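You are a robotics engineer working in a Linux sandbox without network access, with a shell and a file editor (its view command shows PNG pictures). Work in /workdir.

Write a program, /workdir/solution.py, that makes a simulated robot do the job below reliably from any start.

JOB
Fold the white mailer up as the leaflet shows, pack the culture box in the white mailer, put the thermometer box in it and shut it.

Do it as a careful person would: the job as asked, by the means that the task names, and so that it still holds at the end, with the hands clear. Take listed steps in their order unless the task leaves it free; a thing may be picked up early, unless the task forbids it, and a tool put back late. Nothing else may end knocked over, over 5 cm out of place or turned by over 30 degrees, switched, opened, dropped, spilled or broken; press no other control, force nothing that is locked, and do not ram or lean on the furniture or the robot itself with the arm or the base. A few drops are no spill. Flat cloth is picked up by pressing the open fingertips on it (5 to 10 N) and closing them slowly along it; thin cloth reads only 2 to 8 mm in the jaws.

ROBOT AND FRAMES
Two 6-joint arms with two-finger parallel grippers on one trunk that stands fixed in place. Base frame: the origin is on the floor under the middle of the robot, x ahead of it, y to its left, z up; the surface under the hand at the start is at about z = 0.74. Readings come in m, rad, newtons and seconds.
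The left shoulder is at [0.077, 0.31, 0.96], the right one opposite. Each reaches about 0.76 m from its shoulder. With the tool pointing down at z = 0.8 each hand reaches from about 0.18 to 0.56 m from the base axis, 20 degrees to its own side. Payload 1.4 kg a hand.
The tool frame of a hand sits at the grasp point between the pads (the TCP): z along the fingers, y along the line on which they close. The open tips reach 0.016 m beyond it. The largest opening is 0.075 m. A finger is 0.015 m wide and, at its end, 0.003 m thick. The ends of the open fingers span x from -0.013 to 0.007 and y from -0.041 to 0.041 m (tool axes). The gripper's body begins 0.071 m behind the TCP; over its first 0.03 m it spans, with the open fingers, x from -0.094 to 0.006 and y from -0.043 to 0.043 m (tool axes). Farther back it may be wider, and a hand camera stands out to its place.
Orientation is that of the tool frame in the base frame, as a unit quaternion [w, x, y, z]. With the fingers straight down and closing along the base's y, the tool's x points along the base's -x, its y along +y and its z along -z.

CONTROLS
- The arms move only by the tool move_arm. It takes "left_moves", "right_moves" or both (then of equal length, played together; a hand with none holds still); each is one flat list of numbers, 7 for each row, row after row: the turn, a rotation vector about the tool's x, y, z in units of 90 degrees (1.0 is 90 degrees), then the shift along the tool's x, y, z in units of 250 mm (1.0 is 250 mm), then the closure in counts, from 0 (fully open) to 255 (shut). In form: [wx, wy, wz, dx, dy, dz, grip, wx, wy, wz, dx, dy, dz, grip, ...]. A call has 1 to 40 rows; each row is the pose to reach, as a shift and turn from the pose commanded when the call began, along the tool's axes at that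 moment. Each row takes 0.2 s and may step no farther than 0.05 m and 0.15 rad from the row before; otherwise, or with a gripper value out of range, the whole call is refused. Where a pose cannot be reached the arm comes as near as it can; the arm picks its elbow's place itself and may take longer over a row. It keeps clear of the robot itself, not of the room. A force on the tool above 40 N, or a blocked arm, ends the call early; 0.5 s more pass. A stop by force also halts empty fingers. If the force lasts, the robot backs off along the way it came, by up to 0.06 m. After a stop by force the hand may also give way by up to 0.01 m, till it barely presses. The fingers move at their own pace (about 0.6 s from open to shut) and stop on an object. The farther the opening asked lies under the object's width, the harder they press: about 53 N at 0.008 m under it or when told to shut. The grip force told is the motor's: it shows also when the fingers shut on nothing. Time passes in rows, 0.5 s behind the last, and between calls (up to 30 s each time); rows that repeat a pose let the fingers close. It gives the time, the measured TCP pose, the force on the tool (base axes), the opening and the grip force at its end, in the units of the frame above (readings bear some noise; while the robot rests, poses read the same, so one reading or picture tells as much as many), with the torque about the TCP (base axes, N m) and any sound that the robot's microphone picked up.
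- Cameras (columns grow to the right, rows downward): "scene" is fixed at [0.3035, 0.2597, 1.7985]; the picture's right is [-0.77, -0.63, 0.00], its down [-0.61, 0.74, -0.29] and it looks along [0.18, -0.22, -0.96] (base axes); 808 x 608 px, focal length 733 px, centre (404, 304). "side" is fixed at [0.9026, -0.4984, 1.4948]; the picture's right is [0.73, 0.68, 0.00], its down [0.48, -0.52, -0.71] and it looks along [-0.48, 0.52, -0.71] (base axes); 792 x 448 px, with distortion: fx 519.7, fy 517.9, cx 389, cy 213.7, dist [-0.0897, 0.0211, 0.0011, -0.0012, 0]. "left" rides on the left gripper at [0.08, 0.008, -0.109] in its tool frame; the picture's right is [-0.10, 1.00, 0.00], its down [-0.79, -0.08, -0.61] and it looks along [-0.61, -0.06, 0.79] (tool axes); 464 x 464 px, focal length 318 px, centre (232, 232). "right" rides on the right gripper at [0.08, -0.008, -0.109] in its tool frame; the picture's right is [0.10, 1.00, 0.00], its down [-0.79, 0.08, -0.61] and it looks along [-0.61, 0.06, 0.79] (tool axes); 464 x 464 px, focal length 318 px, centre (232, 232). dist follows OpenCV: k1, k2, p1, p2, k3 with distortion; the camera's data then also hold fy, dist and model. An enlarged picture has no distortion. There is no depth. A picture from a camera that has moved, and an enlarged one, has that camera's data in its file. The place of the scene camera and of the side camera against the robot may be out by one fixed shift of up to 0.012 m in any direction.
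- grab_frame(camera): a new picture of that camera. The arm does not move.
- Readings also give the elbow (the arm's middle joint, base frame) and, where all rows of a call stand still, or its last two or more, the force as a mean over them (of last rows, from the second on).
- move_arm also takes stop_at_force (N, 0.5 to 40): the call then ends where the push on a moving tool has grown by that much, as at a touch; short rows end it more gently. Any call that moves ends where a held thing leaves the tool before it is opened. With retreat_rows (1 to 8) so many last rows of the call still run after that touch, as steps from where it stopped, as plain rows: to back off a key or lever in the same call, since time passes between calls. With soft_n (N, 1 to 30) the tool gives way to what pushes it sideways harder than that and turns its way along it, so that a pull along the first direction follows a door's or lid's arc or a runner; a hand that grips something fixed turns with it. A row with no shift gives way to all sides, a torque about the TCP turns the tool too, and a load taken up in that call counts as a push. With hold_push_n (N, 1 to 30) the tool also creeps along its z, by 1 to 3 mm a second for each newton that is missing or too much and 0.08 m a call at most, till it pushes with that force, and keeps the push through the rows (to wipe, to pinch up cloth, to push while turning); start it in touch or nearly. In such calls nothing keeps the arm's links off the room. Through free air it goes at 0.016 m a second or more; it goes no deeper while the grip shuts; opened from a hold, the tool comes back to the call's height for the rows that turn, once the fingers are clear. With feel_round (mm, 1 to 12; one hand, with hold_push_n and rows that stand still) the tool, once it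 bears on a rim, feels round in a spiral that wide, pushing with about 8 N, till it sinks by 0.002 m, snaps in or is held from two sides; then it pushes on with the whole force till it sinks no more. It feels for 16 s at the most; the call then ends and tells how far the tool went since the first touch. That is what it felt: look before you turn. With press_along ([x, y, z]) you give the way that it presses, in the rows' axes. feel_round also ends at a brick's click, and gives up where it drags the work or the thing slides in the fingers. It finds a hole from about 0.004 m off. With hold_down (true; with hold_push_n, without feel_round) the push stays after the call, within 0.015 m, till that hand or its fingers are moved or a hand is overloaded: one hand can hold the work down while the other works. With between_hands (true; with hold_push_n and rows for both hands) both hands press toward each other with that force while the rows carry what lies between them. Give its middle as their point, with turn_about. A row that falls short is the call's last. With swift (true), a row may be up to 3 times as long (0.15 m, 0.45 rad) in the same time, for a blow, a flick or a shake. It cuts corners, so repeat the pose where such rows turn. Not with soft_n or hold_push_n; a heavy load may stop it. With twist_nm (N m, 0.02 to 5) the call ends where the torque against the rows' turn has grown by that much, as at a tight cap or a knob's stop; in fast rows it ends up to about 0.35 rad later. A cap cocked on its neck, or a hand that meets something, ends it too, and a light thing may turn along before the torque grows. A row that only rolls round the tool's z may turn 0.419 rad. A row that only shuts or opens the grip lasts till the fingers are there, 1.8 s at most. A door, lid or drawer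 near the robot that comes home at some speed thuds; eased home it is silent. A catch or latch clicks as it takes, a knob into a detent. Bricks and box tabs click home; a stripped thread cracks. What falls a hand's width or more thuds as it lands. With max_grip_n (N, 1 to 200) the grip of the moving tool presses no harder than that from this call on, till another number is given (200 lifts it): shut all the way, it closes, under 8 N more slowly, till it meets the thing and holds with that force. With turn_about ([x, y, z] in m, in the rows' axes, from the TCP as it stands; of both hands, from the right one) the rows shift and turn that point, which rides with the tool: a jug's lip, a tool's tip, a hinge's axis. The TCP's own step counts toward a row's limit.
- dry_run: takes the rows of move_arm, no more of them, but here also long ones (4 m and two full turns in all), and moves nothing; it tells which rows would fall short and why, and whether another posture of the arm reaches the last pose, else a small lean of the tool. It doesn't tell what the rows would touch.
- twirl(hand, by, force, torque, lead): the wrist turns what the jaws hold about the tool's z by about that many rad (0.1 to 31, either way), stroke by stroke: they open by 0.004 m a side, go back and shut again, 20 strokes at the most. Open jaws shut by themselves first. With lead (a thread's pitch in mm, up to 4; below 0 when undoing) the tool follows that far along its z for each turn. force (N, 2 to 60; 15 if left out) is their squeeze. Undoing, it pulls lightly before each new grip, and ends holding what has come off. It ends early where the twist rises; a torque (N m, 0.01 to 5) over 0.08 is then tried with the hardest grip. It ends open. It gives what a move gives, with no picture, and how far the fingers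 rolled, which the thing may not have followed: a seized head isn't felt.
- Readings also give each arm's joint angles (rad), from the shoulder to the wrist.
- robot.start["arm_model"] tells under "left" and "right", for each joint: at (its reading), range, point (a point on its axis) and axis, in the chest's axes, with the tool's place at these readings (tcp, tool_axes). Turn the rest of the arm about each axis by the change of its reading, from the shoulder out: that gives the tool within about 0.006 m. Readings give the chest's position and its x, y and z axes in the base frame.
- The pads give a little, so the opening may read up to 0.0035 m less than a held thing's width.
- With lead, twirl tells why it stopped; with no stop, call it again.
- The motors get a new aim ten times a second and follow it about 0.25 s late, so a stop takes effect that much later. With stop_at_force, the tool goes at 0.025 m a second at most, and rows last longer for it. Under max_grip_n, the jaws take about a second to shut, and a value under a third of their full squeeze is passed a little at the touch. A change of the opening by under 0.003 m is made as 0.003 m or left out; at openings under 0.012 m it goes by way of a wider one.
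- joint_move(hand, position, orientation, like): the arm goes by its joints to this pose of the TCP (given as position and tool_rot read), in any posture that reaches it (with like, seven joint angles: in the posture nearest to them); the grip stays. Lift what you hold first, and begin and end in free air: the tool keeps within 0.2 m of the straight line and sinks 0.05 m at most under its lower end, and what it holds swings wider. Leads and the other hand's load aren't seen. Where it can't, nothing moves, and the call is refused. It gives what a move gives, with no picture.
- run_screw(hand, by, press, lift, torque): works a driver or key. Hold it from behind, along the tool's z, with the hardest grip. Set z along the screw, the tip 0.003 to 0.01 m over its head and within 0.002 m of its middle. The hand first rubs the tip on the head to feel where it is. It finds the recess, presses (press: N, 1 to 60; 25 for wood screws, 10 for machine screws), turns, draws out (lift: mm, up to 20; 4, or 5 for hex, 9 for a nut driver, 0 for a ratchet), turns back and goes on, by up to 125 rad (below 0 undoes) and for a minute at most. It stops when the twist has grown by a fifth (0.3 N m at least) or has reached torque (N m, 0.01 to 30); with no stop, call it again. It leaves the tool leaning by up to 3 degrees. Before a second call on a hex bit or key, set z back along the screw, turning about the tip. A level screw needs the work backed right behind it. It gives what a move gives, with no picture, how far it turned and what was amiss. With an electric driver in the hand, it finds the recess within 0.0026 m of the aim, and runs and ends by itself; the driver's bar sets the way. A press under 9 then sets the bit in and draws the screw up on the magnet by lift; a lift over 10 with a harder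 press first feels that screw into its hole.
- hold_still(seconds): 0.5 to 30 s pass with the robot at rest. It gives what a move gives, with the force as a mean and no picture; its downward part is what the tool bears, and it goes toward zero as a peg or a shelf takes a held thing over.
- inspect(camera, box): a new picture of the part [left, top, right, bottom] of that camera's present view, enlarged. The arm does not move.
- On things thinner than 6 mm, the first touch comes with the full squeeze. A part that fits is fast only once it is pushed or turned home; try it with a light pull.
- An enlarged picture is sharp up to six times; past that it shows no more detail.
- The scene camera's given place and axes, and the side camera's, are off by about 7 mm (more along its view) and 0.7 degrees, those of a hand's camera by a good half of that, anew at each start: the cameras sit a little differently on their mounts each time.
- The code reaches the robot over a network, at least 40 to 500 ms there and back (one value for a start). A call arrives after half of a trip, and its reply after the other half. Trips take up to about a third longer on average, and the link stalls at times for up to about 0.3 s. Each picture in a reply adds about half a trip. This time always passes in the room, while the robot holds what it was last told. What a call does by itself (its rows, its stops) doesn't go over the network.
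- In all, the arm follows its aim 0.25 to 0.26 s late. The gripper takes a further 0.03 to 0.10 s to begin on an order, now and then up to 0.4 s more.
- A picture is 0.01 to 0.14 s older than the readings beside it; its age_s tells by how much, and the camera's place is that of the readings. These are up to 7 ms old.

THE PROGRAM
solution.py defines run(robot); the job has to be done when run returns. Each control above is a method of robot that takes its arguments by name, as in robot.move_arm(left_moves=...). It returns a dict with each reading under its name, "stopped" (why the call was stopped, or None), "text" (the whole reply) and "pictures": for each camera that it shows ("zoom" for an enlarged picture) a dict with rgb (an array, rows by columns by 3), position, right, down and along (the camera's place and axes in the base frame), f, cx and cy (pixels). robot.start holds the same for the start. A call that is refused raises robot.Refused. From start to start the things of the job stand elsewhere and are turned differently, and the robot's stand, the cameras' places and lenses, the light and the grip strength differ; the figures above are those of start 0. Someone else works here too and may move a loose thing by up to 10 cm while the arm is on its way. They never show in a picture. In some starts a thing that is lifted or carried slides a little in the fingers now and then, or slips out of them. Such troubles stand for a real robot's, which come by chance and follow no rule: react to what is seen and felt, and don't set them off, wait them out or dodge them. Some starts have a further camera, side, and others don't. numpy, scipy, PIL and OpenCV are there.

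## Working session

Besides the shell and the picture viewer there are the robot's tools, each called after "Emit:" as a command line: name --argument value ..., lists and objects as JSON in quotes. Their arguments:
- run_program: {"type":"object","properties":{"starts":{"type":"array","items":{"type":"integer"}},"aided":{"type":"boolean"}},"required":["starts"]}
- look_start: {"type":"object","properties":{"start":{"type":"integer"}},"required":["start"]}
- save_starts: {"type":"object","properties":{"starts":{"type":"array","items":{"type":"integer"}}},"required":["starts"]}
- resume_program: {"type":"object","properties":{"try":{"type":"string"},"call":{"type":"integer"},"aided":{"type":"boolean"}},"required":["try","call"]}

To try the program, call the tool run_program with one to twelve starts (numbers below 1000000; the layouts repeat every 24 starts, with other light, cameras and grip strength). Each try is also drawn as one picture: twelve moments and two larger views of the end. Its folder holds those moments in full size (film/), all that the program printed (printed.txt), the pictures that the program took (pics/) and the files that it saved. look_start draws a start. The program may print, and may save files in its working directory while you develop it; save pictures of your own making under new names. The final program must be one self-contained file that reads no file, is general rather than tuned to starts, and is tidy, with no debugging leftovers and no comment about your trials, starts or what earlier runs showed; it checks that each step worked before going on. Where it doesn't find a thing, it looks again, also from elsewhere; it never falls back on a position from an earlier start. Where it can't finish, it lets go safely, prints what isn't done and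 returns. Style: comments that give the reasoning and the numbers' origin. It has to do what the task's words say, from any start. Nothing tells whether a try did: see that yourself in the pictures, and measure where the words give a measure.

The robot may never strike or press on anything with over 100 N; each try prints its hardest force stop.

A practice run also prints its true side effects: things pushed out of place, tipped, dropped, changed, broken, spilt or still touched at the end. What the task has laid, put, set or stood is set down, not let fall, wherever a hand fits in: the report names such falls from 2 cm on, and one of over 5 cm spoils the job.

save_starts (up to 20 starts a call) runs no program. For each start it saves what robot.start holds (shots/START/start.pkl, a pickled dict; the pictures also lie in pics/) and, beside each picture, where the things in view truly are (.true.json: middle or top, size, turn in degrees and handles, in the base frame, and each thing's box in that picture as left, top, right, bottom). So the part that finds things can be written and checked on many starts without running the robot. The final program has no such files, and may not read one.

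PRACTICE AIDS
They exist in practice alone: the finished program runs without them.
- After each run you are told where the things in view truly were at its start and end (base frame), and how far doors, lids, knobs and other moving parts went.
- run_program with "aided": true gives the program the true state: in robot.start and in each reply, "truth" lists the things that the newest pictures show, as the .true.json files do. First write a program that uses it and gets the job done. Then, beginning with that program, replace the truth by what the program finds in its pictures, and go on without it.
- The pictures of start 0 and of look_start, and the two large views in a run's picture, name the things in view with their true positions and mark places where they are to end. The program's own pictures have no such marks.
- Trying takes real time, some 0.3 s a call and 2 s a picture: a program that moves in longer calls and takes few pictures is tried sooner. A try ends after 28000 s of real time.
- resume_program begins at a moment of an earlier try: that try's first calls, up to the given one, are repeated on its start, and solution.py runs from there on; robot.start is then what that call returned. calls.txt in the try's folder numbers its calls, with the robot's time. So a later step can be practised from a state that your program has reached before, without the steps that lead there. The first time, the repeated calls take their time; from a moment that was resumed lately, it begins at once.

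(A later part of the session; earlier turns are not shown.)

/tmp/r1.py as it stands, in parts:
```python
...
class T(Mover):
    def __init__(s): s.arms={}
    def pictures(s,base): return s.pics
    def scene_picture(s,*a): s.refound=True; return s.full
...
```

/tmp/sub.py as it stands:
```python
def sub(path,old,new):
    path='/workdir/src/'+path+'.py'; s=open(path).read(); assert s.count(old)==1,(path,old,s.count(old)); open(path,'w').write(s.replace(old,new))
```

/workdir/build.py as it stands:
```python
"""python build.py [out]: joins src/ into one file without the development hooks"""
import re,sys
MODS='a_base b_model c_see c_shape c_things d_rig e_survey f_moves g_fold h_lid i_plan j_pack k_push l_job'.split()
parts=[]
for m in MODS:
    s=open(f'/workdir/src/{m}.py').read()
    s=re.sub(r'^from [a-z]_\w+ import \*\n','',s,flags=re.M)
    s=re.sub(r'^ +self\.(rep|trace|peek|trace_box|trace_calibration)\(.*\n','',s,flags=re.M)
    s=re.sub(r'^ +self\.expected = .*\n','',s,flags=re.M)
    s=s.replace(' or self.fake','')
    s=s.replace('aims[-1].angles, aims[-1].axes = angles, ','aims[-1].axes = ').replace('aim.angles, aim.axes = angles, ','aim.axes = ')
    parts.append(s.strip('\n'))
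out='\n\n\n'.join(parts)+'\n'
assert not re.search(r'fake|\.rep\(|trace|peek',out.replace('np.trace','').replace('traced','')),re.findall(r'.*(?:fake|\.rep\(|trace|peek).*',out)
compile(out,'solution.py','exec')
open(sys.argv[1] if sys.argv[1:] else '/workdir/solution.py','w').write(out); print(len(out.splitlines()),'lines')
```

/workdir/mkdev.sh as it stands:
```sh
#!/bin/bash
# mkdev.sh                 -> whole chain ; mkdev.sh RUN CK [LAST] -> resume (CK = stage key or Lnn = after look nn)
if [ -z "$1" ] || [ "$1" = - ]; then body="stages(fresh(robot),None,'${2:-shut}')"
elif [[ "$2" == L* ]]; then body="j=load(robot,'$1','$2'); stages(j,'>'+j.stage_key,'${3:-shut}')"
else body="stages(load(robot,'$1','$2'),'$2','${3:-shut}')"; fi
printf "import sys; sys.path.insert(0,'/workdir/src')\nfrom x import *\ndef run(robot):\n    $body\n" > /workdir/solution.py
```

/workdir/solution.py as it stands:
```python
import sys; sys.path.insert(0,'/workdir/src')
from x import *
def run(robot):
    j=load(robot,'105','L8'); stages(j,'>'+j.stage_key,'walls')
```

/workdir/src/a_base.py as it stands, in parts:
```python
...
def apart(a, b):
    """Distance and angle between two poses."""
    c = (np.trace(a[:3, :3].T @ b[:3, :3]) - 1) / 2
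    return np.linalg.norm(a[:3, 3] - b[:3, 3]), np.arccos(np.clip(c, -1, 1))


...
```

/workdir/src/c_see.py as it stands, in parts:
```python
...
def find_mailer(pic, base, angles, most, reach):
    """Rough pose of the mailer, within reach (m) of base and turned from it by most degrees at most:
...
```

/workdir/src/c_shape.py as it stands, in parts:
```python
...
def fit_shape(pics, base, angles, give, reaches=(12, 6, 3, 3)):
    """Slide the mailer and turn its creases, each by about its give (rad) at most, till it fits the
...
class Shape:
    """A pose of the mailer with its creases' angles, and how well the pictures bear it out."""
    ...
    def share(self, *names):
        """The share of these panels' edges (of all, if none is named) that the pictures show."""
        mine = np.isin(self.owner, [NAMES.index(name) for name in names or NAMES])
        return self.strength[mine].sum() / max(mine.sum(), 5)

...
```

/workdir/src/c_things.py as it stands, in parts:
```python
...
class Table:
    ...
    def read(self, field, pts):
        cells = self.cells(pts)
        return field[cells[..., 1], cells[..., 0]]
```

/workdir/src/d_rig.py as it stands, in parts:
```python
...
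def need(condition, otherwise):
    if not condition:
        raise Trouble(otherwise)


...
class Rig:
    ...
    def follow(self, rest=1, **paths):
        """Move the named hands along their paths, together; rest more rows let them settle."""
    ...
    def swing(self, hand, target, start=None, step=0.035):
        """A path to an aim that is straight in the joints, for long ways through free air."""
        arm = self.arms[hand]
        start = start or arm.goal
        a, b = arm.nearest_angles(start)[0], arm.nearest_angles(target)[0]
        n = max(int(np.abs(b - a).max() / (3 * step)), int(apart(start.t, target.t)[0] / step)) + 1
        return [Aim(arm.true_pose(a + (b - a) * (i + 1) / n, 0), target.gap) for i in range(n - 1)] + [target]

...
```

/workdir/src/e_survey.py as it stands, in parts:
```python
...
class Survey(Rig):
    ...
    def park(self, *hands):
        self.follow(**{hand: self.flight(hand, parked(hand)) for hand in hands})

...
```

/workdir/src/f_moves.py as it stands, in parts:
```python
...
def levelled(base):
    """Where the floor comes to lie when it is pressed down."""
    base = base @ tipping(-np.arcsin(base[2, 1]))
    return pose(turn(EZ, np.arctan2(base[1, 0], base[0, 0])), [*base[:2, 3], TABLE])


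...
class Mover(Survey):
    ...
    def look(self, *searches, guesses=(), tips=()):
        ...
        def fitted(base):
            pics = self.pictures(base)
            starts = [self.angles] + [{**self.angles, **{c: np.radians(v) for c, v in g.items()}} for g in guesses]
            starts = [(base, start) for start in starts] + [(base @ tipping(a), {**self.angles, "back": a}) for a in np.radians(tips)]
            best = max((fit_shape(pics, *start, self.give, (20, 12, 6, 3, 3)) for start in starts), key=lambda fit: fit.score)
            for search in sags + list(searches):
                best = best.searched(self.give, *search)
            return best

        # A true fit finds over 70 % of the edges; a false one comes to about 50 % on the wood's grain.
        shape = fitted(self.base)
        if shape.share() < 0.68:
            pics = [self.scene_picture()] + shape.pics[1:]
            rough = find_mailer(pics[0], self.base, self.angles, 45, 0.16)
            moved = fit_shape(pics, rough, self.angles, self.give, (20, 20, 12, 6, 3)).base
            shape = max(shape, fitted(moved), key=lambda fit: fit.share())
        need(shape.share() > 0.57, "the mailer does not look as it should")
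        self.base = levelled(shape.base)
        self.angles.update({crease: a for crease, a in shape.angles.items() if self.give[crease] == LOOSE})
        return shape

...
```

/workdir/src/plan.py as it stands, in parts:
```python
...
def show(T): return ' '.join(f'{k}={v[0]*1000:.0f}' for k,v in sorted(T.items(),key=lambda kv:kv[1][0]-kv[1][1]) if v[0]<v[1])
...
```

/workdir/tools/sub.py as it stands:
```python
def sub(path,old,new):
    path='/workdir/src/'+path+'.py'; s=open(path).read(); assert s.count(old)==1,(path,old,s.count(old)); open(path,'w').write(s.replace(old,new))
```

```bash
cd /workdir; for d in runs/08[7-9]* runs/09* runs/1*; do n=$(grep -c " views " $d/printed.txt); [ "$n" -gt 0 ] && echo "$d views=$n $(grep -E 'moved -?[0-9]{2,},|moved -?[0-9]+,-?[0-9]{2,},' $d/printed.txt | cut -c1-50 | tr '\n' ';')"; done; grep -h "^  box" runs/105*/printed.txt runs/102*/printed.txt | cut -c1-80 | head -70
```

```text
runs/088_start101 views=2 
runs/088_start106 views=2 look 30 | 0.88 moved -165,17,-10.5 lid=2;look 36 | 0.86 moved 3,-35,-3.0 lid=94 tuck=90;
runs/088_start115 views=2 
runs/089_start104 views=2 
runs/089_start113 views=2 look 30 c639 | 0.79 moved 2,14,-0.2 back=90 tuck=6;
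runs/089_start122 views=2 
runs/092_start216 views=2 
runs/092_start217 views=2 
runs/092_start222 views=2 
runs/096_start247 views=2 
runs/096_start249 views=2 
runs/096_start251 views=2 
runs/096_start252 views=2 look 29 c488 | 0.84 moved 18,-15,-3.4 ;
runs/100_start247 views=2 
runs/100_start251 views=2 look 33 c569 | 0.48 moved 119,95,-10.0 back=104(90;look 37 c599 | 0.84 moved 1,-34,-1.8 back=90 lid=-;
runs/100_start253 views=2 
runs/100_start254 views=2 
runs/102_start251 views=2 
runs/102_start253 views=2 
runs/102_start255 views=2 
runs/102_start256 views=2 
runs/105_start258 views=2 
runs/105_start260 views=2 
runs/105_start261 views=2 
runs/105_start262 views=2 
runs/105_start263 views=2 
  box 1 cultu left 304 1.00 at 0.404,0.196,162 M[-205.7 -269.3]
  box 2 therm right 272 1.00 at 0.355,-0.551,55 M[288.9 292.4]
  box 3 cultu left 296 1.00 at 0.402,0.198,162 M[-205.9 -271.9]
  box 4 cultu left 280 1.00 at 0.399,0.418,-0 M[-337.3 -447.8]
  box 18 cultu left 296 1.00 at 0.397,0.418,180 M[-421.5   14.3]
  box 24 cultu right 296 1.00 at 0.417,0.036,91 M[-37.9  27. ]
  box 25 therm right 376 1.00 at 0.356,-0.550,55 M[546.8 -43.6]
  box 31 therm left 368 1.00 at 0.373,-0.016,91 M[ 11.1 -14.9]
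  box 33 cultu right 288 0.97 at 0.416,0.035,89 M[-39.2  28.4]
  box 34 therm left 376 1.00 at 0.373,-0.015,91 M[ 10.8 -14.2]
  box 1 cultu left 264 1.00 at 0.296,0.397,42 M[-163.5  334.7]
  box 2 therm right 368 1.00 at 0.348,-0.408,161 M[-134.5 -471.9]
  box 3 cultu left 304 1.00 at 0.297,0.398,42 M[-162.5  335.8]
  box 4 cultu left 304 1.00 at 0.318,0.457,151 M[-139.7  393.7]
  box 17 cultu left 304 1.00 at 0.318,0.458,151 M[-467.6  -58. ]
  box 23 cultu right 296 1.00 at 0.416,0.030,92 M[-36.8  25.6]
  box 24 therm right 316 1.00 at 0.348,-0.409,161 M[399.9 -54.7]
  box 30 therm left 368 1.00 at 0.371,-0.020,92 M[ 10.2 -15.9]
  box 32 cultu right 296 0.97 at 0.414,0.029,90 M[-37.9  27.9]
  box 33 therm left 376 1.00 at 0.371,-0.020,92 M[ 10.7 -16. ]
  box 1 cultu left 304 1.00 at 0.315,0.360,91 M[-312.1   33.6]
  box 2 therm right 308 1.00 at 0.292,-0.207,127 M[ 199.1 -212.9]
  box 3 cultu left 296 1.00 at 0.315,0.360,91 M[-312.4   33.7]
  box 4 cultu left 304 1.00 at 0.316,0.498,151 M[-438.3   89.3]
  box 5 therm right 336 1.00 at 0.292,-0.208,127 M[ 199.7 -212.8]
  box 6 therm right 376 1.00 at 0.381,-0.398,0 M[ 409.4 -207.1]
  box 22 cultu left 300 1.00 at 0.316,0.497,152 M[-495.7  -72.5]
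  box 28 cultu right 296 1.00 at 0.416,0.037,90 M[-36.5  28.1]
  box 29 therm right 324 1.00 at 0.382,-0.400,1 M[401.   -4.5]
  box 35 therm left 368 1.00 at 0.369,-0.013,89 M[ 13.  -17.1]
  box 37 cultu right 304 1.00 at 0.417,0.038,89 M[-38.3  30.6]
  box 38 therm left 368 1.00 at 0.369,-0.012,89 M[ 12.6 -17. ]
  box 1 cultu left 296 1.00 at 0.405,0.347,159 M[-316.1 -151.2]
  box 2 therm right 372 1.00 at 0.453,-0.373,150 M[307.2 212.6]
  box 3 cultu left 296 1.00 at 0.404,0.348,159 M[-316.4 -151.7]
  box 4 cultu left 296 1.00 at 0.396,0.420,-180 M[-377.8 -191. ]
  box 5 therm right 292 1.00 at 0.450,-0.374,150 M[309.7 210.8]
  box 6 therm right 376 1.00 at 0.460,-0.398,29 M[325.8 230.3]
  box 19 cultu left 304 1.00 at 0.394,0.419,0 M[-421.7   -2.2]
  box 25 cultu right 304 1.00 at 0.425,0.032,90 M[-35.4  26.7]
  box 27 therm right 312 1.00 at 0.459,-0.398,29 M[394.3  73.9]
  box 33 therm left 368 1.00 at 0.366,-0.014,89 M[ 10.7 -15.2]
  box 35 cultu right 296 1.00 at 0.414,0.032,87 M[-37.2  30. ]
  box 36 therm left 368 1.00 at 0.366,-0.014,89 M[ 10.3 -15.6]
  box 1 cultu left 300 1.00 at 0.484,0.298,89 M[-353.7  -12.8]
  box 2 therm right 372 1.00 at 0.476,-0.302,145 M[203.4 208.2]
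  box 3 cultu left 304 1.00 at 0.486,0.301,89 M[-356.9  -12.9]
  box 4 cultu left 304 1.00 at 0.516,0.340,-180 M[-404.5    0.3]
  box 5 therm right 292 1.00 at 0.474,-0.303,144 M[205.7 207.4]
  box 6 therm right 360 1.00 at 0.480,-0.397,28 M[290.3 248.6]
  box 1 cultu left 296 1.00 at 0.307,0.392,160 M[-267.3  372.4]
  box 2 therm right 340 1.00 at 0.504,-0.416,137 M[ 133.7 -356.2]
  box 3 cultu left 304 1.00 at 0.306,0.392,160 M[-268.4  372.2]
  box 4 cultu left 296 1.00 at 0.324,0.438,151 M[-262.3  421.3]
  box 18 cultu left 296 1.00 at 0.323,0.438,151 M[-439.7  -49.1]
  box 24 cultu right 304 1.00 at 0.418,0.040,92 M[-37.7  28.2]
  box 25 therm right 308 1.00 at 0.504,-0.418,137 M[423.2  96.2]
  box 31 therm left 368 1.00 at 0.374,-0.015,92 M[ 14.5 -14.7]
  box 33 cultu right 284 0.96 at 0.416,0.038,91 M[-37.   29.5]
  box 34 therm left 376 1.00 at 0.374,-0.015,92 M[ 14.2 -14.6]
  box 1 cultu left 304 1.00 at 0.323,0.206,10 M[-251.6  161.8]
  box 2 therm right 368 1.00 at 0.323,-0.379,1 M[ 161.3 -252.7]
  box 3 cultu left 304 1.00 at 0.322,0.207,10 M[-252.8  162.3]
  box 4 cultu left 300 1.00 at 0.401,0.230,10 M[-212.9  234.2]
  box 5 cultu left 304 1.00 at 0.401,0.231,10 M[-213.6  235. ]
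  box 6 cultu left 284 1.00 at 0.398,0.417,180 M[-347.3  364. ]
  box 7 therm right 344 1.00 at 0.321,-0.379,1 M[ 160.1 -254.3]
  box 8 therm right 376 1.00 at 0.361,-0.399,0 M[ 202.  -240.2]
  box 1 cultu left 300 1.00 at 0.456,0.320,52 M[-261.1  184.6]
  box 2 therm right 368 1.00 at 0.450,-0.338,126 M[ 316.6 -131.1]
```

```bash
cd /workdir; cat > /tmp/e2.py <<'E'
import sys; sys.path.insert(0,'/tmp')
from sub import sub
sub('f_moves','''        # A true fit finds over 70 % of the edges; a false one comes to about 50 % on the wood's grain.
        shape = fitted(self.base)
        if shape.share() < 0.68:
            pics = [self.scene_picture()] + shape.pics[1:]
            rough = find_mailer(pics[0], self.base, self.angles, 45, 0.16)
            moved = fit_shape(pics, rough, self.angles, self.give, (20, 20, 12, 6, 3)).base
            shape = max(shape, fitted(moved), key=lambda fit: fit.share())
        need(shape.share() > 0.57, "the mailer does not look as it should")
''','''        def sought(*hand_pics):
            pics = [self.scene_picture(), *hand_pics]
            rough = find_mailer(pics[0], self.base, self.angles, 45, 0.16)
            return fit_shape(pics, rough, self.angles, self.give, (20, 20, 12, 6, 3)).base

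        # A true fit finds over 70 % of the edges; a false one comes to about 50 % on the wood's grain.
        shape = fitted(self.base)
        if shape.share() < 0.68:
            shape = max(shape, fitted(sought(*shape.pics[1:])), key=Shape.share)
        elif apart(shape.base, self.base)[0] > 0.012:
            # On so long a way, creases may have been drawn to false edges.
            shape = max(shape, fitted(levelled(shape.base)), key=Shape.share)
        if shape.share() < 0.57 and not any(arm.carrying for arm in self.arms.values()):
            # The arms may be hiding it from the scene camera.
            waiting = {hand: arm.goal for hand, arm in self.arms.items()}
            self.park(*HANDS)
            found = sought()
            self.follow(3, **{hand: self.swing(hand, aim) for hand, aim in waiting.items()})
            shape = fitted(found)
        need(shape.share() > 0.57, "the mailer does not look as it should")
''')
E
python /tmp/e2.py; sed -i 's/^    def pictures(s,base): return s.pics/    def pictures(s,base): return s.pics\n    def park(s,*a): pass\n    def follow(s,*a,**k): pass/' /tmp/r1.py; OMP_NUM_THREADS=1 OPENBLAS_NUM_THREADS=1 timeout 560 python /tmp/r1.py 105_start258,105_start262 | grep -E "BAD|TROUBLE|0\.[56][0-9] "; grep -n "\.share(" src/[a-l]_*.py | grep -v "share()"
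```

```text
start258 022 pack249            0.73   0mm 0.0 da   0 1s     | R 0.73   0mm 0.0 da   0 1s     | TROUBLE
start258 029 pack249            0.79   0mm 0.0 da   0 1s     | R 0.79   0mm 0.0 da   0 1s     | TROUBLE
start258 035 attempt43        R 0.75   0mm 0.0 da   0 0s     | R 0.75   0mm 0.0 da   0 0s     | R 0.67   2mm 0.7 da   2 0s    
start258 038 look_at_lid130     0.82  12mm 0.1 da   0 1s BAD | R 0.86   3mm 0.1 da   1 2s     | R 0.86   3mm 0.1 da   1 2s    
start262 040 look_at_lid130     0.83   5mm 0.0 da   1 1s BAD | R 0.88   0mm 0.0 da   0 2s     | R 0.88   0mm 0.0 da   0 2s    
```

```bash
cd /workdir; cat > /tmp/e3.py <<'E'
import sys; sys.path.insert(0,'/tmp')
from sub import sub
sub('c_shape','''        self.owner = np.concatenate([s[3] for s in steps])
''','')
sub('c_shape','''    def share(self, *names):
        """The share of these panels' edges (of all, if none is named) that the pictures show."""
        mine = np.isin(self.owner, [NAMES.index(name) for name in names or NAMES])
        return self.strength[mine].sum() / max(mine.sum(), 5)
''','''    def share(self):
        """The share of the edges in view that the pictures show."""
        return self.strength.sum() / max(len(self.strength), 5)
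''')
E
python /tmp/e3.py; python build.py /tmp/one.py; cat > /tmp/unused.py <<'E'
import re,ast,sys
s=open('/tmp/one.py').read(); t=ast.parse(s)
names=set()
for n in ast.walk(t):
    if isinstance(n,(ast.FunctionDef,ast.ClassDef)): names.add(n.name)
    if isinstance(n,ast.Name) and isinstance(n.ctx,ast.Store): names.add(n.id)
    if isinstance(n,ast.Attribute) and isinstance(n.ctx,ast.Store): names.add(n.attr)
for n in sorted(names):
    if len(re.findall(r'\b'+n+r'\b',s))<2: print('unused',n)
for f in ast.walk(t):
    if isinstance(f,ast.FunctionDef):
        st={n.id for n in ast.walk(f) if isinstance(n,ast.Name) and isinstance(n.ctx,ast.Store)}|{a.arg for a in f.args.args}
        ld={n.id for n in ast.walk(f) if isinstance(n,ast.Name) and isinstance(n.ctx,ast.Load)}
        if st-ld-{'_','self'}: print(f.name,st-ld-{'_','self'})
print([ (i+1,len(l)) for i,l in enumerate(s.splitlines()) if len(l)>130])
E
python /tmp/unused.py; ./mkdev.sh; cat solution.py
```

```text
2647 lines
unused WALL
unused run
aside {'y'}
sits_well {'length'}
[(1108, 135), (1399, 134), (1782, 135), (1970, 133), (2619, 148)]
import sys; sys.path.insert(0,'/workdir/src')
from x import *
def run(robot):
    stages(fresh(robot),None,'shut')
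```

```bash
cd /workdir; cp /tmp/r1.py /tmp/unused.py tools/
```

```text
(no output)
```

Emit:
run_program --starts '[1000,1001,1002,1003,1004,1005,1006,1007]' --aided true

```text
start 1000: the program ran to its end; ended at 1291 s after 677 calls; force stops 0; side effects: none; picture: runs/111_start1000/film.png
truly, at the start (base frame, m): white mailer middle [0.358, -0.136, 0.741], turned -107.0 degrees; culture box middle [0.339, 0.163, 0.749], turned -121.0 degrees; white mailer inside top [0.362, -0.137, 0.743], turned -107.0 degrees; thermometer box middle [0.456, -0.439, 0.749], turned -12.0 degrees; white mailer left front ear middle [0.309, 0.013, 0.741], turned to -0.0 degrees (shut 90.0, open 0.0); white mailer left outer wall middle [0.399, -0.007, 0.741], turned to 0.0 degrees (shut 90.0, open 0.0); white mailer front wall middle [0.27, -0.108, 0.741], turned to 0.0 degrees (shut 90.0, open 0.0); white mailer left wall top middle [0.409, 0.026, 0.741], turned to 0.0 degrees (shut 90.0, open 0.0); white mailer left inner wall middle [0.42, 0.059, 0.741], turned to 0.0 degrees (shut 90.0, open 0.0); white mailer left back ear middle [0.484, -0.042, 0.741], turned to 0.0 degrees (shut 90.0, open 0.0); white mailer right inner wall middle [0.297, -0.331, 0.741], turned to 0.0 degrees (shut 90.0, open 0.0); white mailer right front ear middle [0.233, -0.23, 0.741], turned to -0.0 degrees (shut 90.0, open 0.0); white mailer back wall middle [0.447, -0.164, 0.741], turned to -0.0 degrees (shut 90.0, open 0.0); white mailer right wall top middle [0.307, -0.298, 0.741], turned to 0.0 degrees (shut 90.0, open 0.0); white mailer right outer wall middle [0.318, -0.265, 0.741], turned to 0.0 degrees (shut 90.0, open 0.0); white mailer left lid wing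 middle [0.57, -0.081, 0.741], turned to 0.0 degrees (shut 90.0, open 0.0)
truly, at the end (base frame, m): white mailer middle [0.394, -0.015, 0.741], turned -93.0 degrees; culture box middle [0.423, 0.015, 0.752], turned 86.0 degrees; white mailer inside top [0.398, -0.015, 0.743], turned -93.0 degrees; thermometer box middle [0.377, -0.023, 0.752], turned 87.0 degrees
truly, parts that move: white mailer left front ear turns from 90 (shut) to 0 (open) degrees: -0 at the start, -77.6 to 166.5 on the way, 89.5 at the end; white mailer left outer wall turns from 90 (shut) to 0 (open) degrees: 0 at the start, -0.1 to 90.5 on the way, 89.6 at the end; white mailer front wall turns from 90 (shut) to 0 (open) degrees: 0 at the start, 0 to 161 on the way, 89.4 at the end; white mailer left wall top turns from 90 (shut) to 0 (open) degrees: 0 at the start, -0.3 to 99.1 on the way, 80.6 at the end; white mailer left inner wall turns from 90 (shut) to 0 (open) degrees: 0 at the start, 0 to 109.9 on the way, 98.7 at the end; white mailer left back ear turns from 90 (shut) to 0 (open) degrees: 0 at the start, -32.8 to 167.2 on the way, 89.6 at the end; white mailer right inner wall turns from 90 (shut) to 0 (open) degrees: 0 at the start, 0 to 109.6 on the way, 98.9 at the end; white mailer right front ear turns from 90 (shut) to 0 (open) degrees: -0 at the start, -77.6 to 162.4 on the way, 89.6 at the end
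 0.449,-0.436,168 M[257.7 185.8]
  box 3 cultu left 296 1.00 at 0.326,0.164,59 M[-279.8 -107.1]
  box 4 cultu left 304 1.00 at 0.339,0.418,180 M[-527.  -168.7]
  box 5 therm right 292 1.00 at 0.448,-0.436,168 M[258.9 184.9]
  box 6 therm right 320 1.00 at 0.438,-0.457,28 M[281.5 181.4]
  push l k62 32/3 -> 0.344,-0.155,-102.6 err -0,3,-0.2
  push r k33 160/2 -> 0.362,-0.052,-82.1 err -23,-10,4.8
  push r k5 22/2 -> 0.386,-0.046,-80.3 err 5,1,0.5
  push r k10 62/1 -> 0.387,-0.004,-90.4 err 4,1,-0.6
look 7 c131 | 0.99 moved -0,0,0.0 
checkpoint laid call 131 t 279.0
look 8 c144 | 0.99 moved 0,1,0.2 front=19
look 9 c174 | 0.98 moved 1,1,0.1 front=89 feR=-39 feL=-39
look 10 c189 | 0.98 moved 1,0,-0.2 wR=18
look 11 c214 | 0.96 moved -0,0,0.2 back=34 wR=20
look 12 c242 | 0.90 moved 0,0,-0.1 front=82 back=90 beR=-21 wR=16 beL=-23
checkpoint walls call 242 t 502.9
look 13 c296 | 0.96 moved 0,-0,0.1 front=89 back=77 feR=72 beR=89 wR=18
look 14 c350 | 0.94 moved 0,-0,-0.3 back=72 feL=92 beL=92
checkpoint ears call 350 t 695.9
look 15 c365 | 0.95 moved 2,-0,0.1 iR=13 feR=86
call 403 TEXT ['heard: click, click']
look 16 c414 | 0.88 moved -1,1,0.6 back=88 wR=-2
look 17 c428 | 0.89 moved -3,0,-0.1 iL=13
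call 448 STOPPED row 3 (left hand): the held thing left the tool
call 460 TEXT ['heard: click, click']
look 18 c473 | 0.84 moved 2,-3,-0.8 
checkpoint sides call 473 t 922.2
  box 19 cultu left 304 1.00 at 0.338,0.418,180 M[-424.6  -52.7]
look 22 c487 | 0.79 moved -0,-0,0.0 
look 23 c492 | 0.75 moved 0,-0,0.1 
look 24 c503 | 0.83 moved -0,0,-0.2 
  box 25 cultu right 296 1.00 at 0.416,0.026,88 M[-33.1  29.2]
checkpoint cult call 507 t 981.3
  box 26 therm right 316 1.00 at 0.437,-0.456,28 M[449.1  56.3]
look 29 c524 | 0.80 moved 0,-0,0.1 
look 30 c529 | 0.82 moved -0,0,-0.0 
look 31 c539 | 0.82 moved 1,-3,-0.9 
  box 32 therm left 368 1.00 at 0.368,-0.019,89 M[ 12.  -15.2]
checkpoint therm call 543 t 1041.1
look 33 c547 | 0.81 moved -0,-0,-0.0 
  box 34 cultu right 296 1.00 at 0.416,0.027,87 M[-35.   31.8]
  box 35 therm left 376 1.00 at 0.368,-0.019,89 M[ 12.2 -14.6]
tuck 113 r [ -6.   21.7 166.9] miss [ 2.   0.3 -5.8] F [-1.  -0.7  6.5] w 0.0 40.3
look 36 c579 | 0.75 moved 4,3,-0.5 
look 37 c612 | 0.74 moved -1,0,0.3 wR=93
look 38 c643 | 0.75 moved 0,-1,0.1 lid=-5 wL=94
checkpoint flaps call 643 t 1223.1
pressed r [  4.4 -46.   60.6] miss [ 9.4 -4.4 -3.6] F [ 1.5 -1.  16.5] w 74.7 0.0
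look 39 c676 | 0.86 moved 2,-3,-0.9 lid=91 tuck=90
checkpoint shut call 677 t 1290.6

start 1001: the program ran to its end; ended at 1705 s after 768 calls; force stops 1, the hardest at 40 N; side effects: none; picture: runs/111_start1001/film.png
truly, at the start (base frame, m): white mailer middle [0.552, -0.121, 0.741], turned 118.0 degrees; culture box middle [0.5, 0.248, 0.749], turned 128.0 degrees; white mailer inside top [0.549, -0.122, 0.743], turned 118.0 degrees; thermometer box middle [0.487, -0.435, 0.749], turned -77.0 degrees; white mailer tuck flap middle [0.311, -0.246, 0.741], turned to -0.0 degrees (shut 90.0, open 0.0); white mailer left lid wing middle [0.441, -0.309, 0.741], turned to 0.0 degrees (shut 90.0, open 0.0); white mailer lid middle [0.389, -0.206, 0.741], turned to -0.0 degrees (shut 90.0, open 0.0); white mailer left back ear middle [0.53, -0.276, 0.741], turned to 0.0 degrees (shut 90.0, open 0.0); white mailer right inner wall middle [0.458, 0.06, 0.741], turned to 0.0 degrees (shut 90.0, open 0.0)
truly, at the end (base frame, m): white mailer middle [0.392, 0.003, 0.741], turned -90.0 degrees; culture box middle [0.423, 0.035, 0.752], turned 90.0 degrees; white mailer inside top [0.396, 0.003, 0.743], turned -90.0 degrees; thermometer box middle [0.376, -0.007, 0.752], turned 90.0 degrees
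truly, parts that move: white mailer tuck flap turns from 90 (shut) to 0 (open) degrees: -0 at the start, -0 to 115.9 on the way, 88.1 at the end; white mailer left lid wing turns from 90 (shut) to 0 (open) degrees: 0 at the start, 0 to 172 on the way, 94 at the end; white mailer lid turns from 90 (shut) to 0 (open) degrees: -0 at the start, -2.6 to 91.5 on the way, 91.5 at the end; white mailer left back ear turns from 90 (shut) to 0 (open) degrees: 0 at the start, -45.7 to 165.2 on the way, 89.6 at the end; white mailer right inner wall turns from 90 (shut) to 0 (open) degrees: 0 at the start, 0 to 110.5 on the way, 99 at the end; white mailer right lid wing turns from 90 (shut) to 0 (open) degrees: 0 at the start, -12.3 to 172 on the way, 94.2 at the end; white mailer right back ear turns from 90 (shut) to 0 (open) degrees: 0 at the start, -41.2 to 166.4 on the way, 89.6 at the end; white mailer right wall top turns from 90 (shut) to 0 (open) degrees: 0 at the start, -0.2 to 98.7 on the way, 80.3 at the end
00,-110.8 err 15,4,-1.5
  push l k81 130/1 -> 0.393,-0.011,-86.8 err 5,-6,2.3
look 5 c190 | 0.99 moved 0,-0,0.0 
checkpoint laid call 190 t 448.1
call 197 STOPPED row 16 (right hand): the force on the tool passed its limit at 40 N (the readings are from after the stop)
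While raising the front wall: stopped in row 16 (right hand): the force on the tool passed its limit at 40 N (the readings are from after the stop); the commanded pose is now the measured one
call 198 STOPPED row 2 (right hand): the held thing left the tool
!! reach -0.11 ('right', 4) of 5 call 203
look 6 c210 | 1.00 moved -0,4,0.7 front=-11
look 7 c224 | 0.99 moved -0,2,0.3 front=35
look 8 c251 | 0.99 moved 1,1,0.1 front=91 feR=-42 feL=-42
look 9 c265 | 0.98 moved -1,2,-0.1 
look 10 c280 | 0.99 moved -0,-1,0.3 wR=16
look 11 c304 | 0.98 moved -0,0,0.1 back=34 wR=20
look 12 c333 | 0.95 moved 0,-0,-0.1 back=90 beR=-21 wR=18 beL=-24
checkpoint walls call 333 t 785.2
look 13 c387 | 0.95 moved -0,-0,0.2 front=91 back=77 feR=73 beR=94
look 14 c441 | 0.94 moved -0,0,-0.1 back=73 feL=93 beL=92
checkpoint ears call 441 t 1009.5
look 15 c456 | 0.94 moved 2,0,0.1 iR=15 feR=87
call 493 TEXT ['heard: click, click']
look 16 c504 | 0.87 moved -0,1,0.4 back=88 wR=-3
look 17 c517 | 0.87 moved -3,0,-0.1 iL=13
call 550 TEXT ['heard: click, click']
look 18 c561 | 0.81 moved 0,-0,0.1 
checkpoint sides call 561 t 1264.9
  box 19 cultu left 304 1.00 at 0.518,0.336,0 M[-331.7  133.6]
look 22 c578 | 0.72 moved -0,-0,-0.1 
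look 23 c583 | 0.71 moved 0,-0,-0.0 
look 24 c595 | 0.80 moved -0,0,-0.0 
  box 25 cultu right 304 1.00 at 0.421,0.040,91 M[-36.6  32. ]
checkpoint cult call 599 t 1343.4
  box 26 therm right 324 1.00 at 0.482,-0.440,102 M[443.6  86.3]
look 29 c613 | 0.78 moved 0,-0,0.0 
look 30 c618 | 0.76 moved -0,0,0.0 
look 31 c629 | 0.79 moved 0,-2,-0.3 
  box 32 therm left 360 1.00 at 0.372,-0.010,91 M[ 12.7 -15.7]
checkpoint therm call 633 t 1416.3
look 33 c637 | 0.79 moved -0,-0,-0.1 
  box 34 cultu right 296 1.00 at 0.421,0.039,91 M[-36.1  33.6]
  box 35 therm left 360 1.00 at 0.372,-0.010,91 M[ 12.6 -15.5]
tuck 108 r [ -6.6  22.6 171.6] miss [ 1.4  2.3 -5.3] F [0.4 0.9 6.6] w 0.0 39.9
look 36 c669 | 0.79 moved 1,-2,-1.2 
look 37 c702 | 0.80 moved -1,-0,0.3 lid=-4 wR=95
look 38 c734 | 0.79 moved 0,0,0.0 wL=94
checkpoint flaps call 734 t 1626.0
pressed r [  4.6 -44.6  62.4] miss [ 9.6 -3.  -1.8] F [ 2.1 -2.9 20.3] w 74.6 0.0
look 39 c767 | 0.87 moved 1,1,0.0 lid=90 tuck=90
checkpoint shut call 768 t 1704.3

start 1002: the program ran to its end; ended at 1409 s after 674 calls; force stops 0; side effects: none; picture: runs/111_start1002/film.png
truly, at the start (base frame, m): white mailer middle [0.406, -0.139, 0.741], turned -142.0 degrees; culture box middle [0.399, 0.202, 0.749], turned -17.0 degrees; white mailer inside top [0.408, -0.142, 0.743], turned -142.0 degrees; thermometer box middle [0.358, -0.547, 0.749], turned 55.0 degrees; white mailer right wall top middle [0.272, -0.244, 0.741], turned to 0.0 degrees (shut 90.0, open 0.0); white mailer right outer wall middle [0.3, -0.222, 0.741], turned to 0.0 degrees (shut 90.0, open 0.0); white mailer right inner wall middle [0.245, -0.265, 0.741], turned to 0.0 degrees (shut 90.0, open 0.0); white mailer right back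 ear middle [0.362, -0.29, 0.741], turned to 0.0 degrees (shut 90.0, open 0.0); white mailer front wall middle [0.349, -0.066, 0.741], turned to 0.0 degrees (shut 90.0, open 0.0); white mailer right front ear middle [0.249, -0.145, 0.741], turned to -0.0 degrees (shut 90.0, open 0.0); white mailer right lid wing middle [0.429, -0.356, 0.741], turned to 0.0 degrees (shut 90.0, open 0.0); white mailer left front ear middle [0.45, 0.012, 0.741], turned to -0.0 degrees (shut 90.0, open 0.0); white mailer back wall middle [0.463, -0.212, 0.741], turned to -0.0 degrees (shut 90.0, open 0.0); white mailer lid middle [0.52, -0.284, 0.741], turned to -0.0 degrees (shut 90.0, open 0.0); white mailer left outer wall middle [0.512, -0.056, 0.741], turned to 0.0 degrees (shut 90.0, open 0.0); white mailer left wall top middle [0.54, -0.034, 0.741], turned to 0.0 degrees (shut 90.0, open 0.0)
truly, at the end (base frame, m): white mailer middle [0.386, -0.01, 0.741], turned -93.0 degrees; culture box middle [0.414, 0.021, 0.752], turned -93.0 degrees; white mailer inside top [0.39, -0.01, 0.743], turned -93.0 degrees; thermometer box middle [0.368, -0.017, 0.752], turned 89.0 degrees
truly, parts that move: white mailer right wall top turns from 90 (shut) to 0 (open) degrees: 0 at the start, -0.2 to 99.3 on the way, 81.3 at the end; white mailer right outer wall turns from 90 (shut) to 0 (open) degrees: 0 at the start, -0.1 to 90.4 on the way, 89.6 at the end; white mailer right inner wall turns from 90 (shut) to 0 (open) degrees: 0 at the start, -0.1 to 107.8 on the way, 98 at the end; white mailer right back ear turns from 90 (shut) to 0 (open) degrees: 0 at the start, -40.5 to 162 on the way, 89.6 at the end; white mailer front wall turns from 90 (shut) to 0 (open) degrees: 0 at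 the start, 0 to 161.2 on the way, 89.3 at the end; white mailer right front ear turns from 90 (shut) to 0 (open) degrees: -0 at the start, -78 to 165 on the way, 89.5 at the end; white mailer right lid wing turns from 90 (shut) to 0 (open) degrees: 0 at the start, -11.7 to 172 on the way, 93.5 at the end; white mailer left front ear turns from 90 (shut) to 0 (open) degrees: -0 at the start, -78 to 165.8 on the way, 89.5 at the end
all 51 t 118.2
  box 1 cultu left 304 1.00 at 0.399,0.205,164 M[-205.5 -272.3]
  box 2 therm right 284 1.00 at 0.366,-0.547,57 M[288.8 294.1]
  box 3 cultu left 304 1.00 at 0.399,0.206,163 M[-206.7 -272.9]
  box 4 cultu left 304 1.00 at 0.400,0.419,-0 M[-340.3 -438.9]
  push r k48 195/3 -> 0.307,0.028,-142.4 err -9,-6,-4.3
  push r k36 195/3 -> 0.360,0.029,-117.4 err -21,17,-7.7
  push r k33 82/2 -> 0.386,0.074,-106.4 err -12,-3,2.9
  push l k62 105/1 -> 0.392,-0.005,-89.8 err 5,-0,1.8
look 5 c125 | 0.99 moved 0,0,0.0 
checkpoint laid call 125 t 283.2
look 6 c138 | 0.98 moved 1,1,0.3 front=13
look 7 c171 | 0.98 moved 1,5,2.1 front=89 feR=-40 feL=-40
look 8 c186 | 0.98 moved 1,1,-0.0 wR=18
look 9 c209 | 0.97 moved 0,0,0.1 back=34 wR=20
look 10 c221 | 0.96 moved 1,4,-0.2 
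look 11 c250 | 0.95 moved 1,0,-0.1 back=90 beR=-20 beL=-23
checkpoint walls call 250 t 552.0
look 12 c304 | 0.96 moved -0,1,0.2 front=90 back=77 feR=74 beR=91 wR=20
look 13 c358 | 0.94 moved -0,1,-0.1 back=74 feL=92 beL=92
checkpoint ears call 358 t 765.0
look 14 c371 | 0.94 moved 3,0,0.2 iR=14 feR=88
call 407 TEXT ['heard: click, click']
look 15 c418 | 0.88 moved -0,2,0.4 back=88 wR=-3
look 16 c431 | 0.89 moved -2,0,-0.0 iL=13
call 460 TEXT ['heard: click, click']
look 17 c471 | 0.82 moved 0,1,-0.3 
checkpoint sides call 471 t 1001.5
  box 18 cultu left 304 1.00 at 0.396,0.419,0 M[-419.2    3.4]
look 21 c485 | 0.76 moved 0,0,-0.0 
look 22 c490 | 0.74 moved -0,-0,-0.2 lid=-2
look 23 c501 | 0.82 moved 1,1,0.0 
  box 24 cultu right 304 1.00 at 0.419,0.034,89 M[-35.7  23.8]
checkpoint cult call 505 t 1068.7
  box 25 therm right 316 1.00 at 0.365,-0.546,56 M[544.9 -31.1]
look 28 c522 | 0.79 moved 0,-0,0.1 
look 29 c527 | 0.78 moved 0,0,0.1 
look 30 c537 | 0.81 moved 2,-6,-2.3 
  box 31 therm left 376 1.00 at 0.373,-0.014,90 M[ 11.2 -15.3]
checkpoint therm call 541 t 1138.6
look 32 c545 | 0.81 moved -0,-0,-0.1 
  box 33 cultu right 277 0.93 at 0.416,0.031,87 M[-35.4  25.5]
  box 34 therm left 368 1.00 at 0.373,-0.014,90 M[ 11.2 -15.7]
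tuck 110 r [ -6.3  24.  170.5] miss [ 1.7  2.8 -2.8] F [-0.4 -0.1  6.2] w 0.0 42.1
look 35 c577 | 0.78 moved 6,-3,-1.1 
look 36 c608 | 0.79 moved -3,1,1.5 wR=94
look 37 c639 | 0.77 moved 0,1,-0.2 wL=92
checkpoint flaps call 639 t 1333.0
call 655 STOPPED row 2 (right hand): the held thing left the tool
pressed r [  3.1 -44.   64.4] miss [ 8.1 -2.4  0.2] F [ 1.4 -1.  16.7] w 74.7 0.0
look 38 c673 | 0.86 moved 2,1,-0.2 lid=90 tuck=91
checkpoint shut call 674 t 1408.5

start 1003: the program ran to its end; ended at 1259 s after 708 calls; force stops 1, the hardest at 40 N; side effects: none; picture: runs/111_start1003/film.png
truly, at the start (base frame, m): white mailer middle [0.446, -0.119, 0.741], turned -64.0 degrees; culture box middle [0.323, 0.18, 0.749], turned 35.0 degrees; white mailer inside top [0.449, -0.117, 0.743], turned -64.0 degrees; thermometer box middle [0.462, -0.49, 0.749], turned -5.0 degrees; white mailer left front ear middle [0.308, -0.043, 0.741], turned to -0.0 degrees (shut 90.0, open 0.0); white mailer left inner wall middle [0.358, 0.066, 0.741], turned to 0.0 degrees (shut 90.0, open 0.0); white mailer left wall top middle [0.372, 0.035, 0.741], turned to 0.0 degrees (shut 90.0, open 0.0); white mailer left outer wall middle [0.387, 0.003, 0.741], turned to 0.0 degrees (shut 90.0, open 0.0); white mailer front wall middle [0.362, -0.159, 0.741], turned to 0.0 degrees (shut 90.0, open 0.0); white mailer left back ear middle [0.473, 0.036, 0.741], turned to 0.0 degrees (shut 90.0, open 0.0); white mailer back wall middle [0.53, -0.078, 0.741], turned to -0.0 degrees (shut 90.0, open 0.0); white mailer left lid wing middle [0.563, 0.065, 0.741], turned to 0.0 degrees (shut 90.0, open 0.0); white mailer right front ear middle [0.418, -0.273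, 0.741], turned to -0.0 degrees (shut 90.0, open 0.0); white mailer right outer wall middle [0.504, -0.24, 0.741], turned to 0.0 degrees (shut 90.0, open 0.0); white mailer lid middle [0.612, -0.039, 0.741], turned to -0.0 degrees (shut 90.0, open 0.0); white mailer right back ear middle [0.583, -0.194, 0.741], turned to 0.0 degrees (shut 90.0, open 0.0)
truly, at the end (base frame, m): white mailer middle [0.375, -0.008, 0.741], turned -92.0 degrees; culture box middle [0.405, 0.024, 0.752], turned -92.0 degrees; white mailer inside top [0.379, -0.008, 0.743], turned -92.0 degrees; thermometer box middle [0.358, -0.016, 0.752], turned 89.0 degrees
truly, parts that move: white mailer left front ear turns from 90 (shut) to 0 (open) degrees: -0 at the start, -75.8 to 164.8 on the way, 89.5 at the end; white mailer left inner wall turns from 90 (shut) to 0 (open) degrees: 0 at the start, 0 to 111.1 on the way, 98.9 at the end; white mailer left wall top turns from 90 (shut) to 0 (open) degrees: 0 at the start, -0.7 to 99.2 on the way, 80.4 at the end; white mailer left outer wall turns from 90 (shut) to 0 (open) degrees: 0 at the start, 0 to 90.5 on the way, 89.6 at the end; white mailer front wall turns from 90 (shut) to 0 (open) degrees: 0 at the start, 0 to 160.6 on the way, 89.3 at the end; white mailer left back ear turns from 90 (shut) to 0 (open) degrees: 0 at the start, -45.2 to 166.8 on the way, 89.6 at the end; white mailer back wall turns from 90 (shut) to 0 (open) degrees: -0 at the start, -0 to 152.2 on the way, 90.7 at the end; white mailer left lid wing turns from 90 (shut) to 0 (open) degrees: 0 at the start, -0.3 to 172 on the way, 93 at the end
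[-520.9  155.5]
  push r k18 105/2 -> 0.426,-0.021,-75.9 err -4,-4,-3.4
  push r k30 82/1 -> 0.388,-0.004,-91.4 err 1,-5,-1.8
look 7 c103 | 0.99 moved -0,-0,0.0 
checkpoint laid call 103 t 200.9
look 8 c116 | 0.99 moved -0,1,0.1 front=16
look 9 c147 | 0.98 moved 2,5,2.3 front=85 feR=-37 feL=-37
look 10 c162 | 0.98 moved 1,0,-0.1 wR=18
look 11 c185 | 0.96 moved -0,0,0.0 back=33
look 12 c214 | 0.95 moved 0,-0,-0.0 back=89 beR=-20 beL=-23
checkpoint walls call 214 t 413.1
look 13 c268 | 0.96 moved 0,0,0.1 front=86 back=77 feR=73 beR=89
look 14 c322 | 0.95 moved -0,-1,-0.1 back=74 feL=91 beL=91
checkpoint ears call 322 t 596.2
look 15 c335 | 0.95 moved 2,0,0.1 iR=11 feR=86
call 371 TEXT ['heard: click, click']
look 16 c382 | 0.83 moved -0,1,0.3 back=87 wR=-3
look 17 c395 | 0.84 moved -2,0,-0.0 iL=10
call 422 STOPPED row 4 (right hand): the force on the tool passed its limit at 40 N (the readings are from after the stop)
While folding a side wall: stopped in row 4 (right hand): the force on the tool passed its limit at 40 N (the readings are from after the stop); the commanded pose is now the measured one
look 18 c434 | 0.82 moved 0,-1,-0.2 oL=89 tL=66(70!) iL=107 beL=88
call 453 TEXT ['heard: click, click']
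look 19 c464 | 0.82 moved -1,-0,-0.2 
checkpoint sides call 464 t 845.5
  box 20 cultu left 304 1.00 at 0.357,0.419,0 M[-425.8  -34.2]
look 23 c478 | 0.80 moved 0,-0,0.1 
look 24 c483 | 0.74 moved -0,0,-0.1 
look 25 c493 | 0.80 moved 0,1,-0.1 
  box 26 cultu right 296 1.00 at 0.427,0.030,90 M[-35.8  29.3]
checkpoint cult call 497 t 898.5
look 27 c509 | 0.80 moved 2,3,-0.7 
  box 28 therm right 300 1.00 at 0.465,-0.488,176 M[484.8  83.2]
look 31 c523 | 0.76 moved 0,-0,-0.1 
look 32 c528 | 0.76 moved -0,0,0.0 
look 33 c540 | 0.81 moved 2,-6,-1.8 
  box 34 therm left 376 1.00 at 0.365,-0.015,88 M[ 11.1 -17. ]
checkpoint therm call 544 t 973.8
look 35 c548 | 0.80 moved -0,0,-0.1 
  box 36 cultu right 296 1.00 at 0.415,0.032,87 M[-37.1  31.3]
  box 37 therm left 368 1.00 at 0.365,-0.015,88 M[ 11.5 -16.9]
tuck 115 r [ -4.   23.9 166.5] miss [ 4.   1.4 -3.3] F [-0.4 -0.5  5.5] w 0.0 45.9
look 38 c580 | 0.79 moved 5,-3,-1.0 
look 39 c611 | 0.78 moved -0,0,0.2 lid=-4 wR=93
look 40 c643 | 0.77 moved -3,-6,2.3 lid=-0 wL=13
look 41 c674 | 0.76 moved -0,0,-0.5 lid=-5 wL=93
checkpoint flaps call 674 t 1194.7
pressed r [  2.1 -43.5  63.4] miss [ 7.1 -1.9 -0.8] F [ 3.8 -2.  21.3] w 74.7 0.1
look 42 c707 | 0.84 moved 1,1,0.0 lid=88 tuck=89
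checkpoint shut call 708 t 1258.5

start 1004: the program ran to its end; ended at 1247 s after 668 calls; force stops 0; side effects: none; picture: runs/111_start1004/film.png
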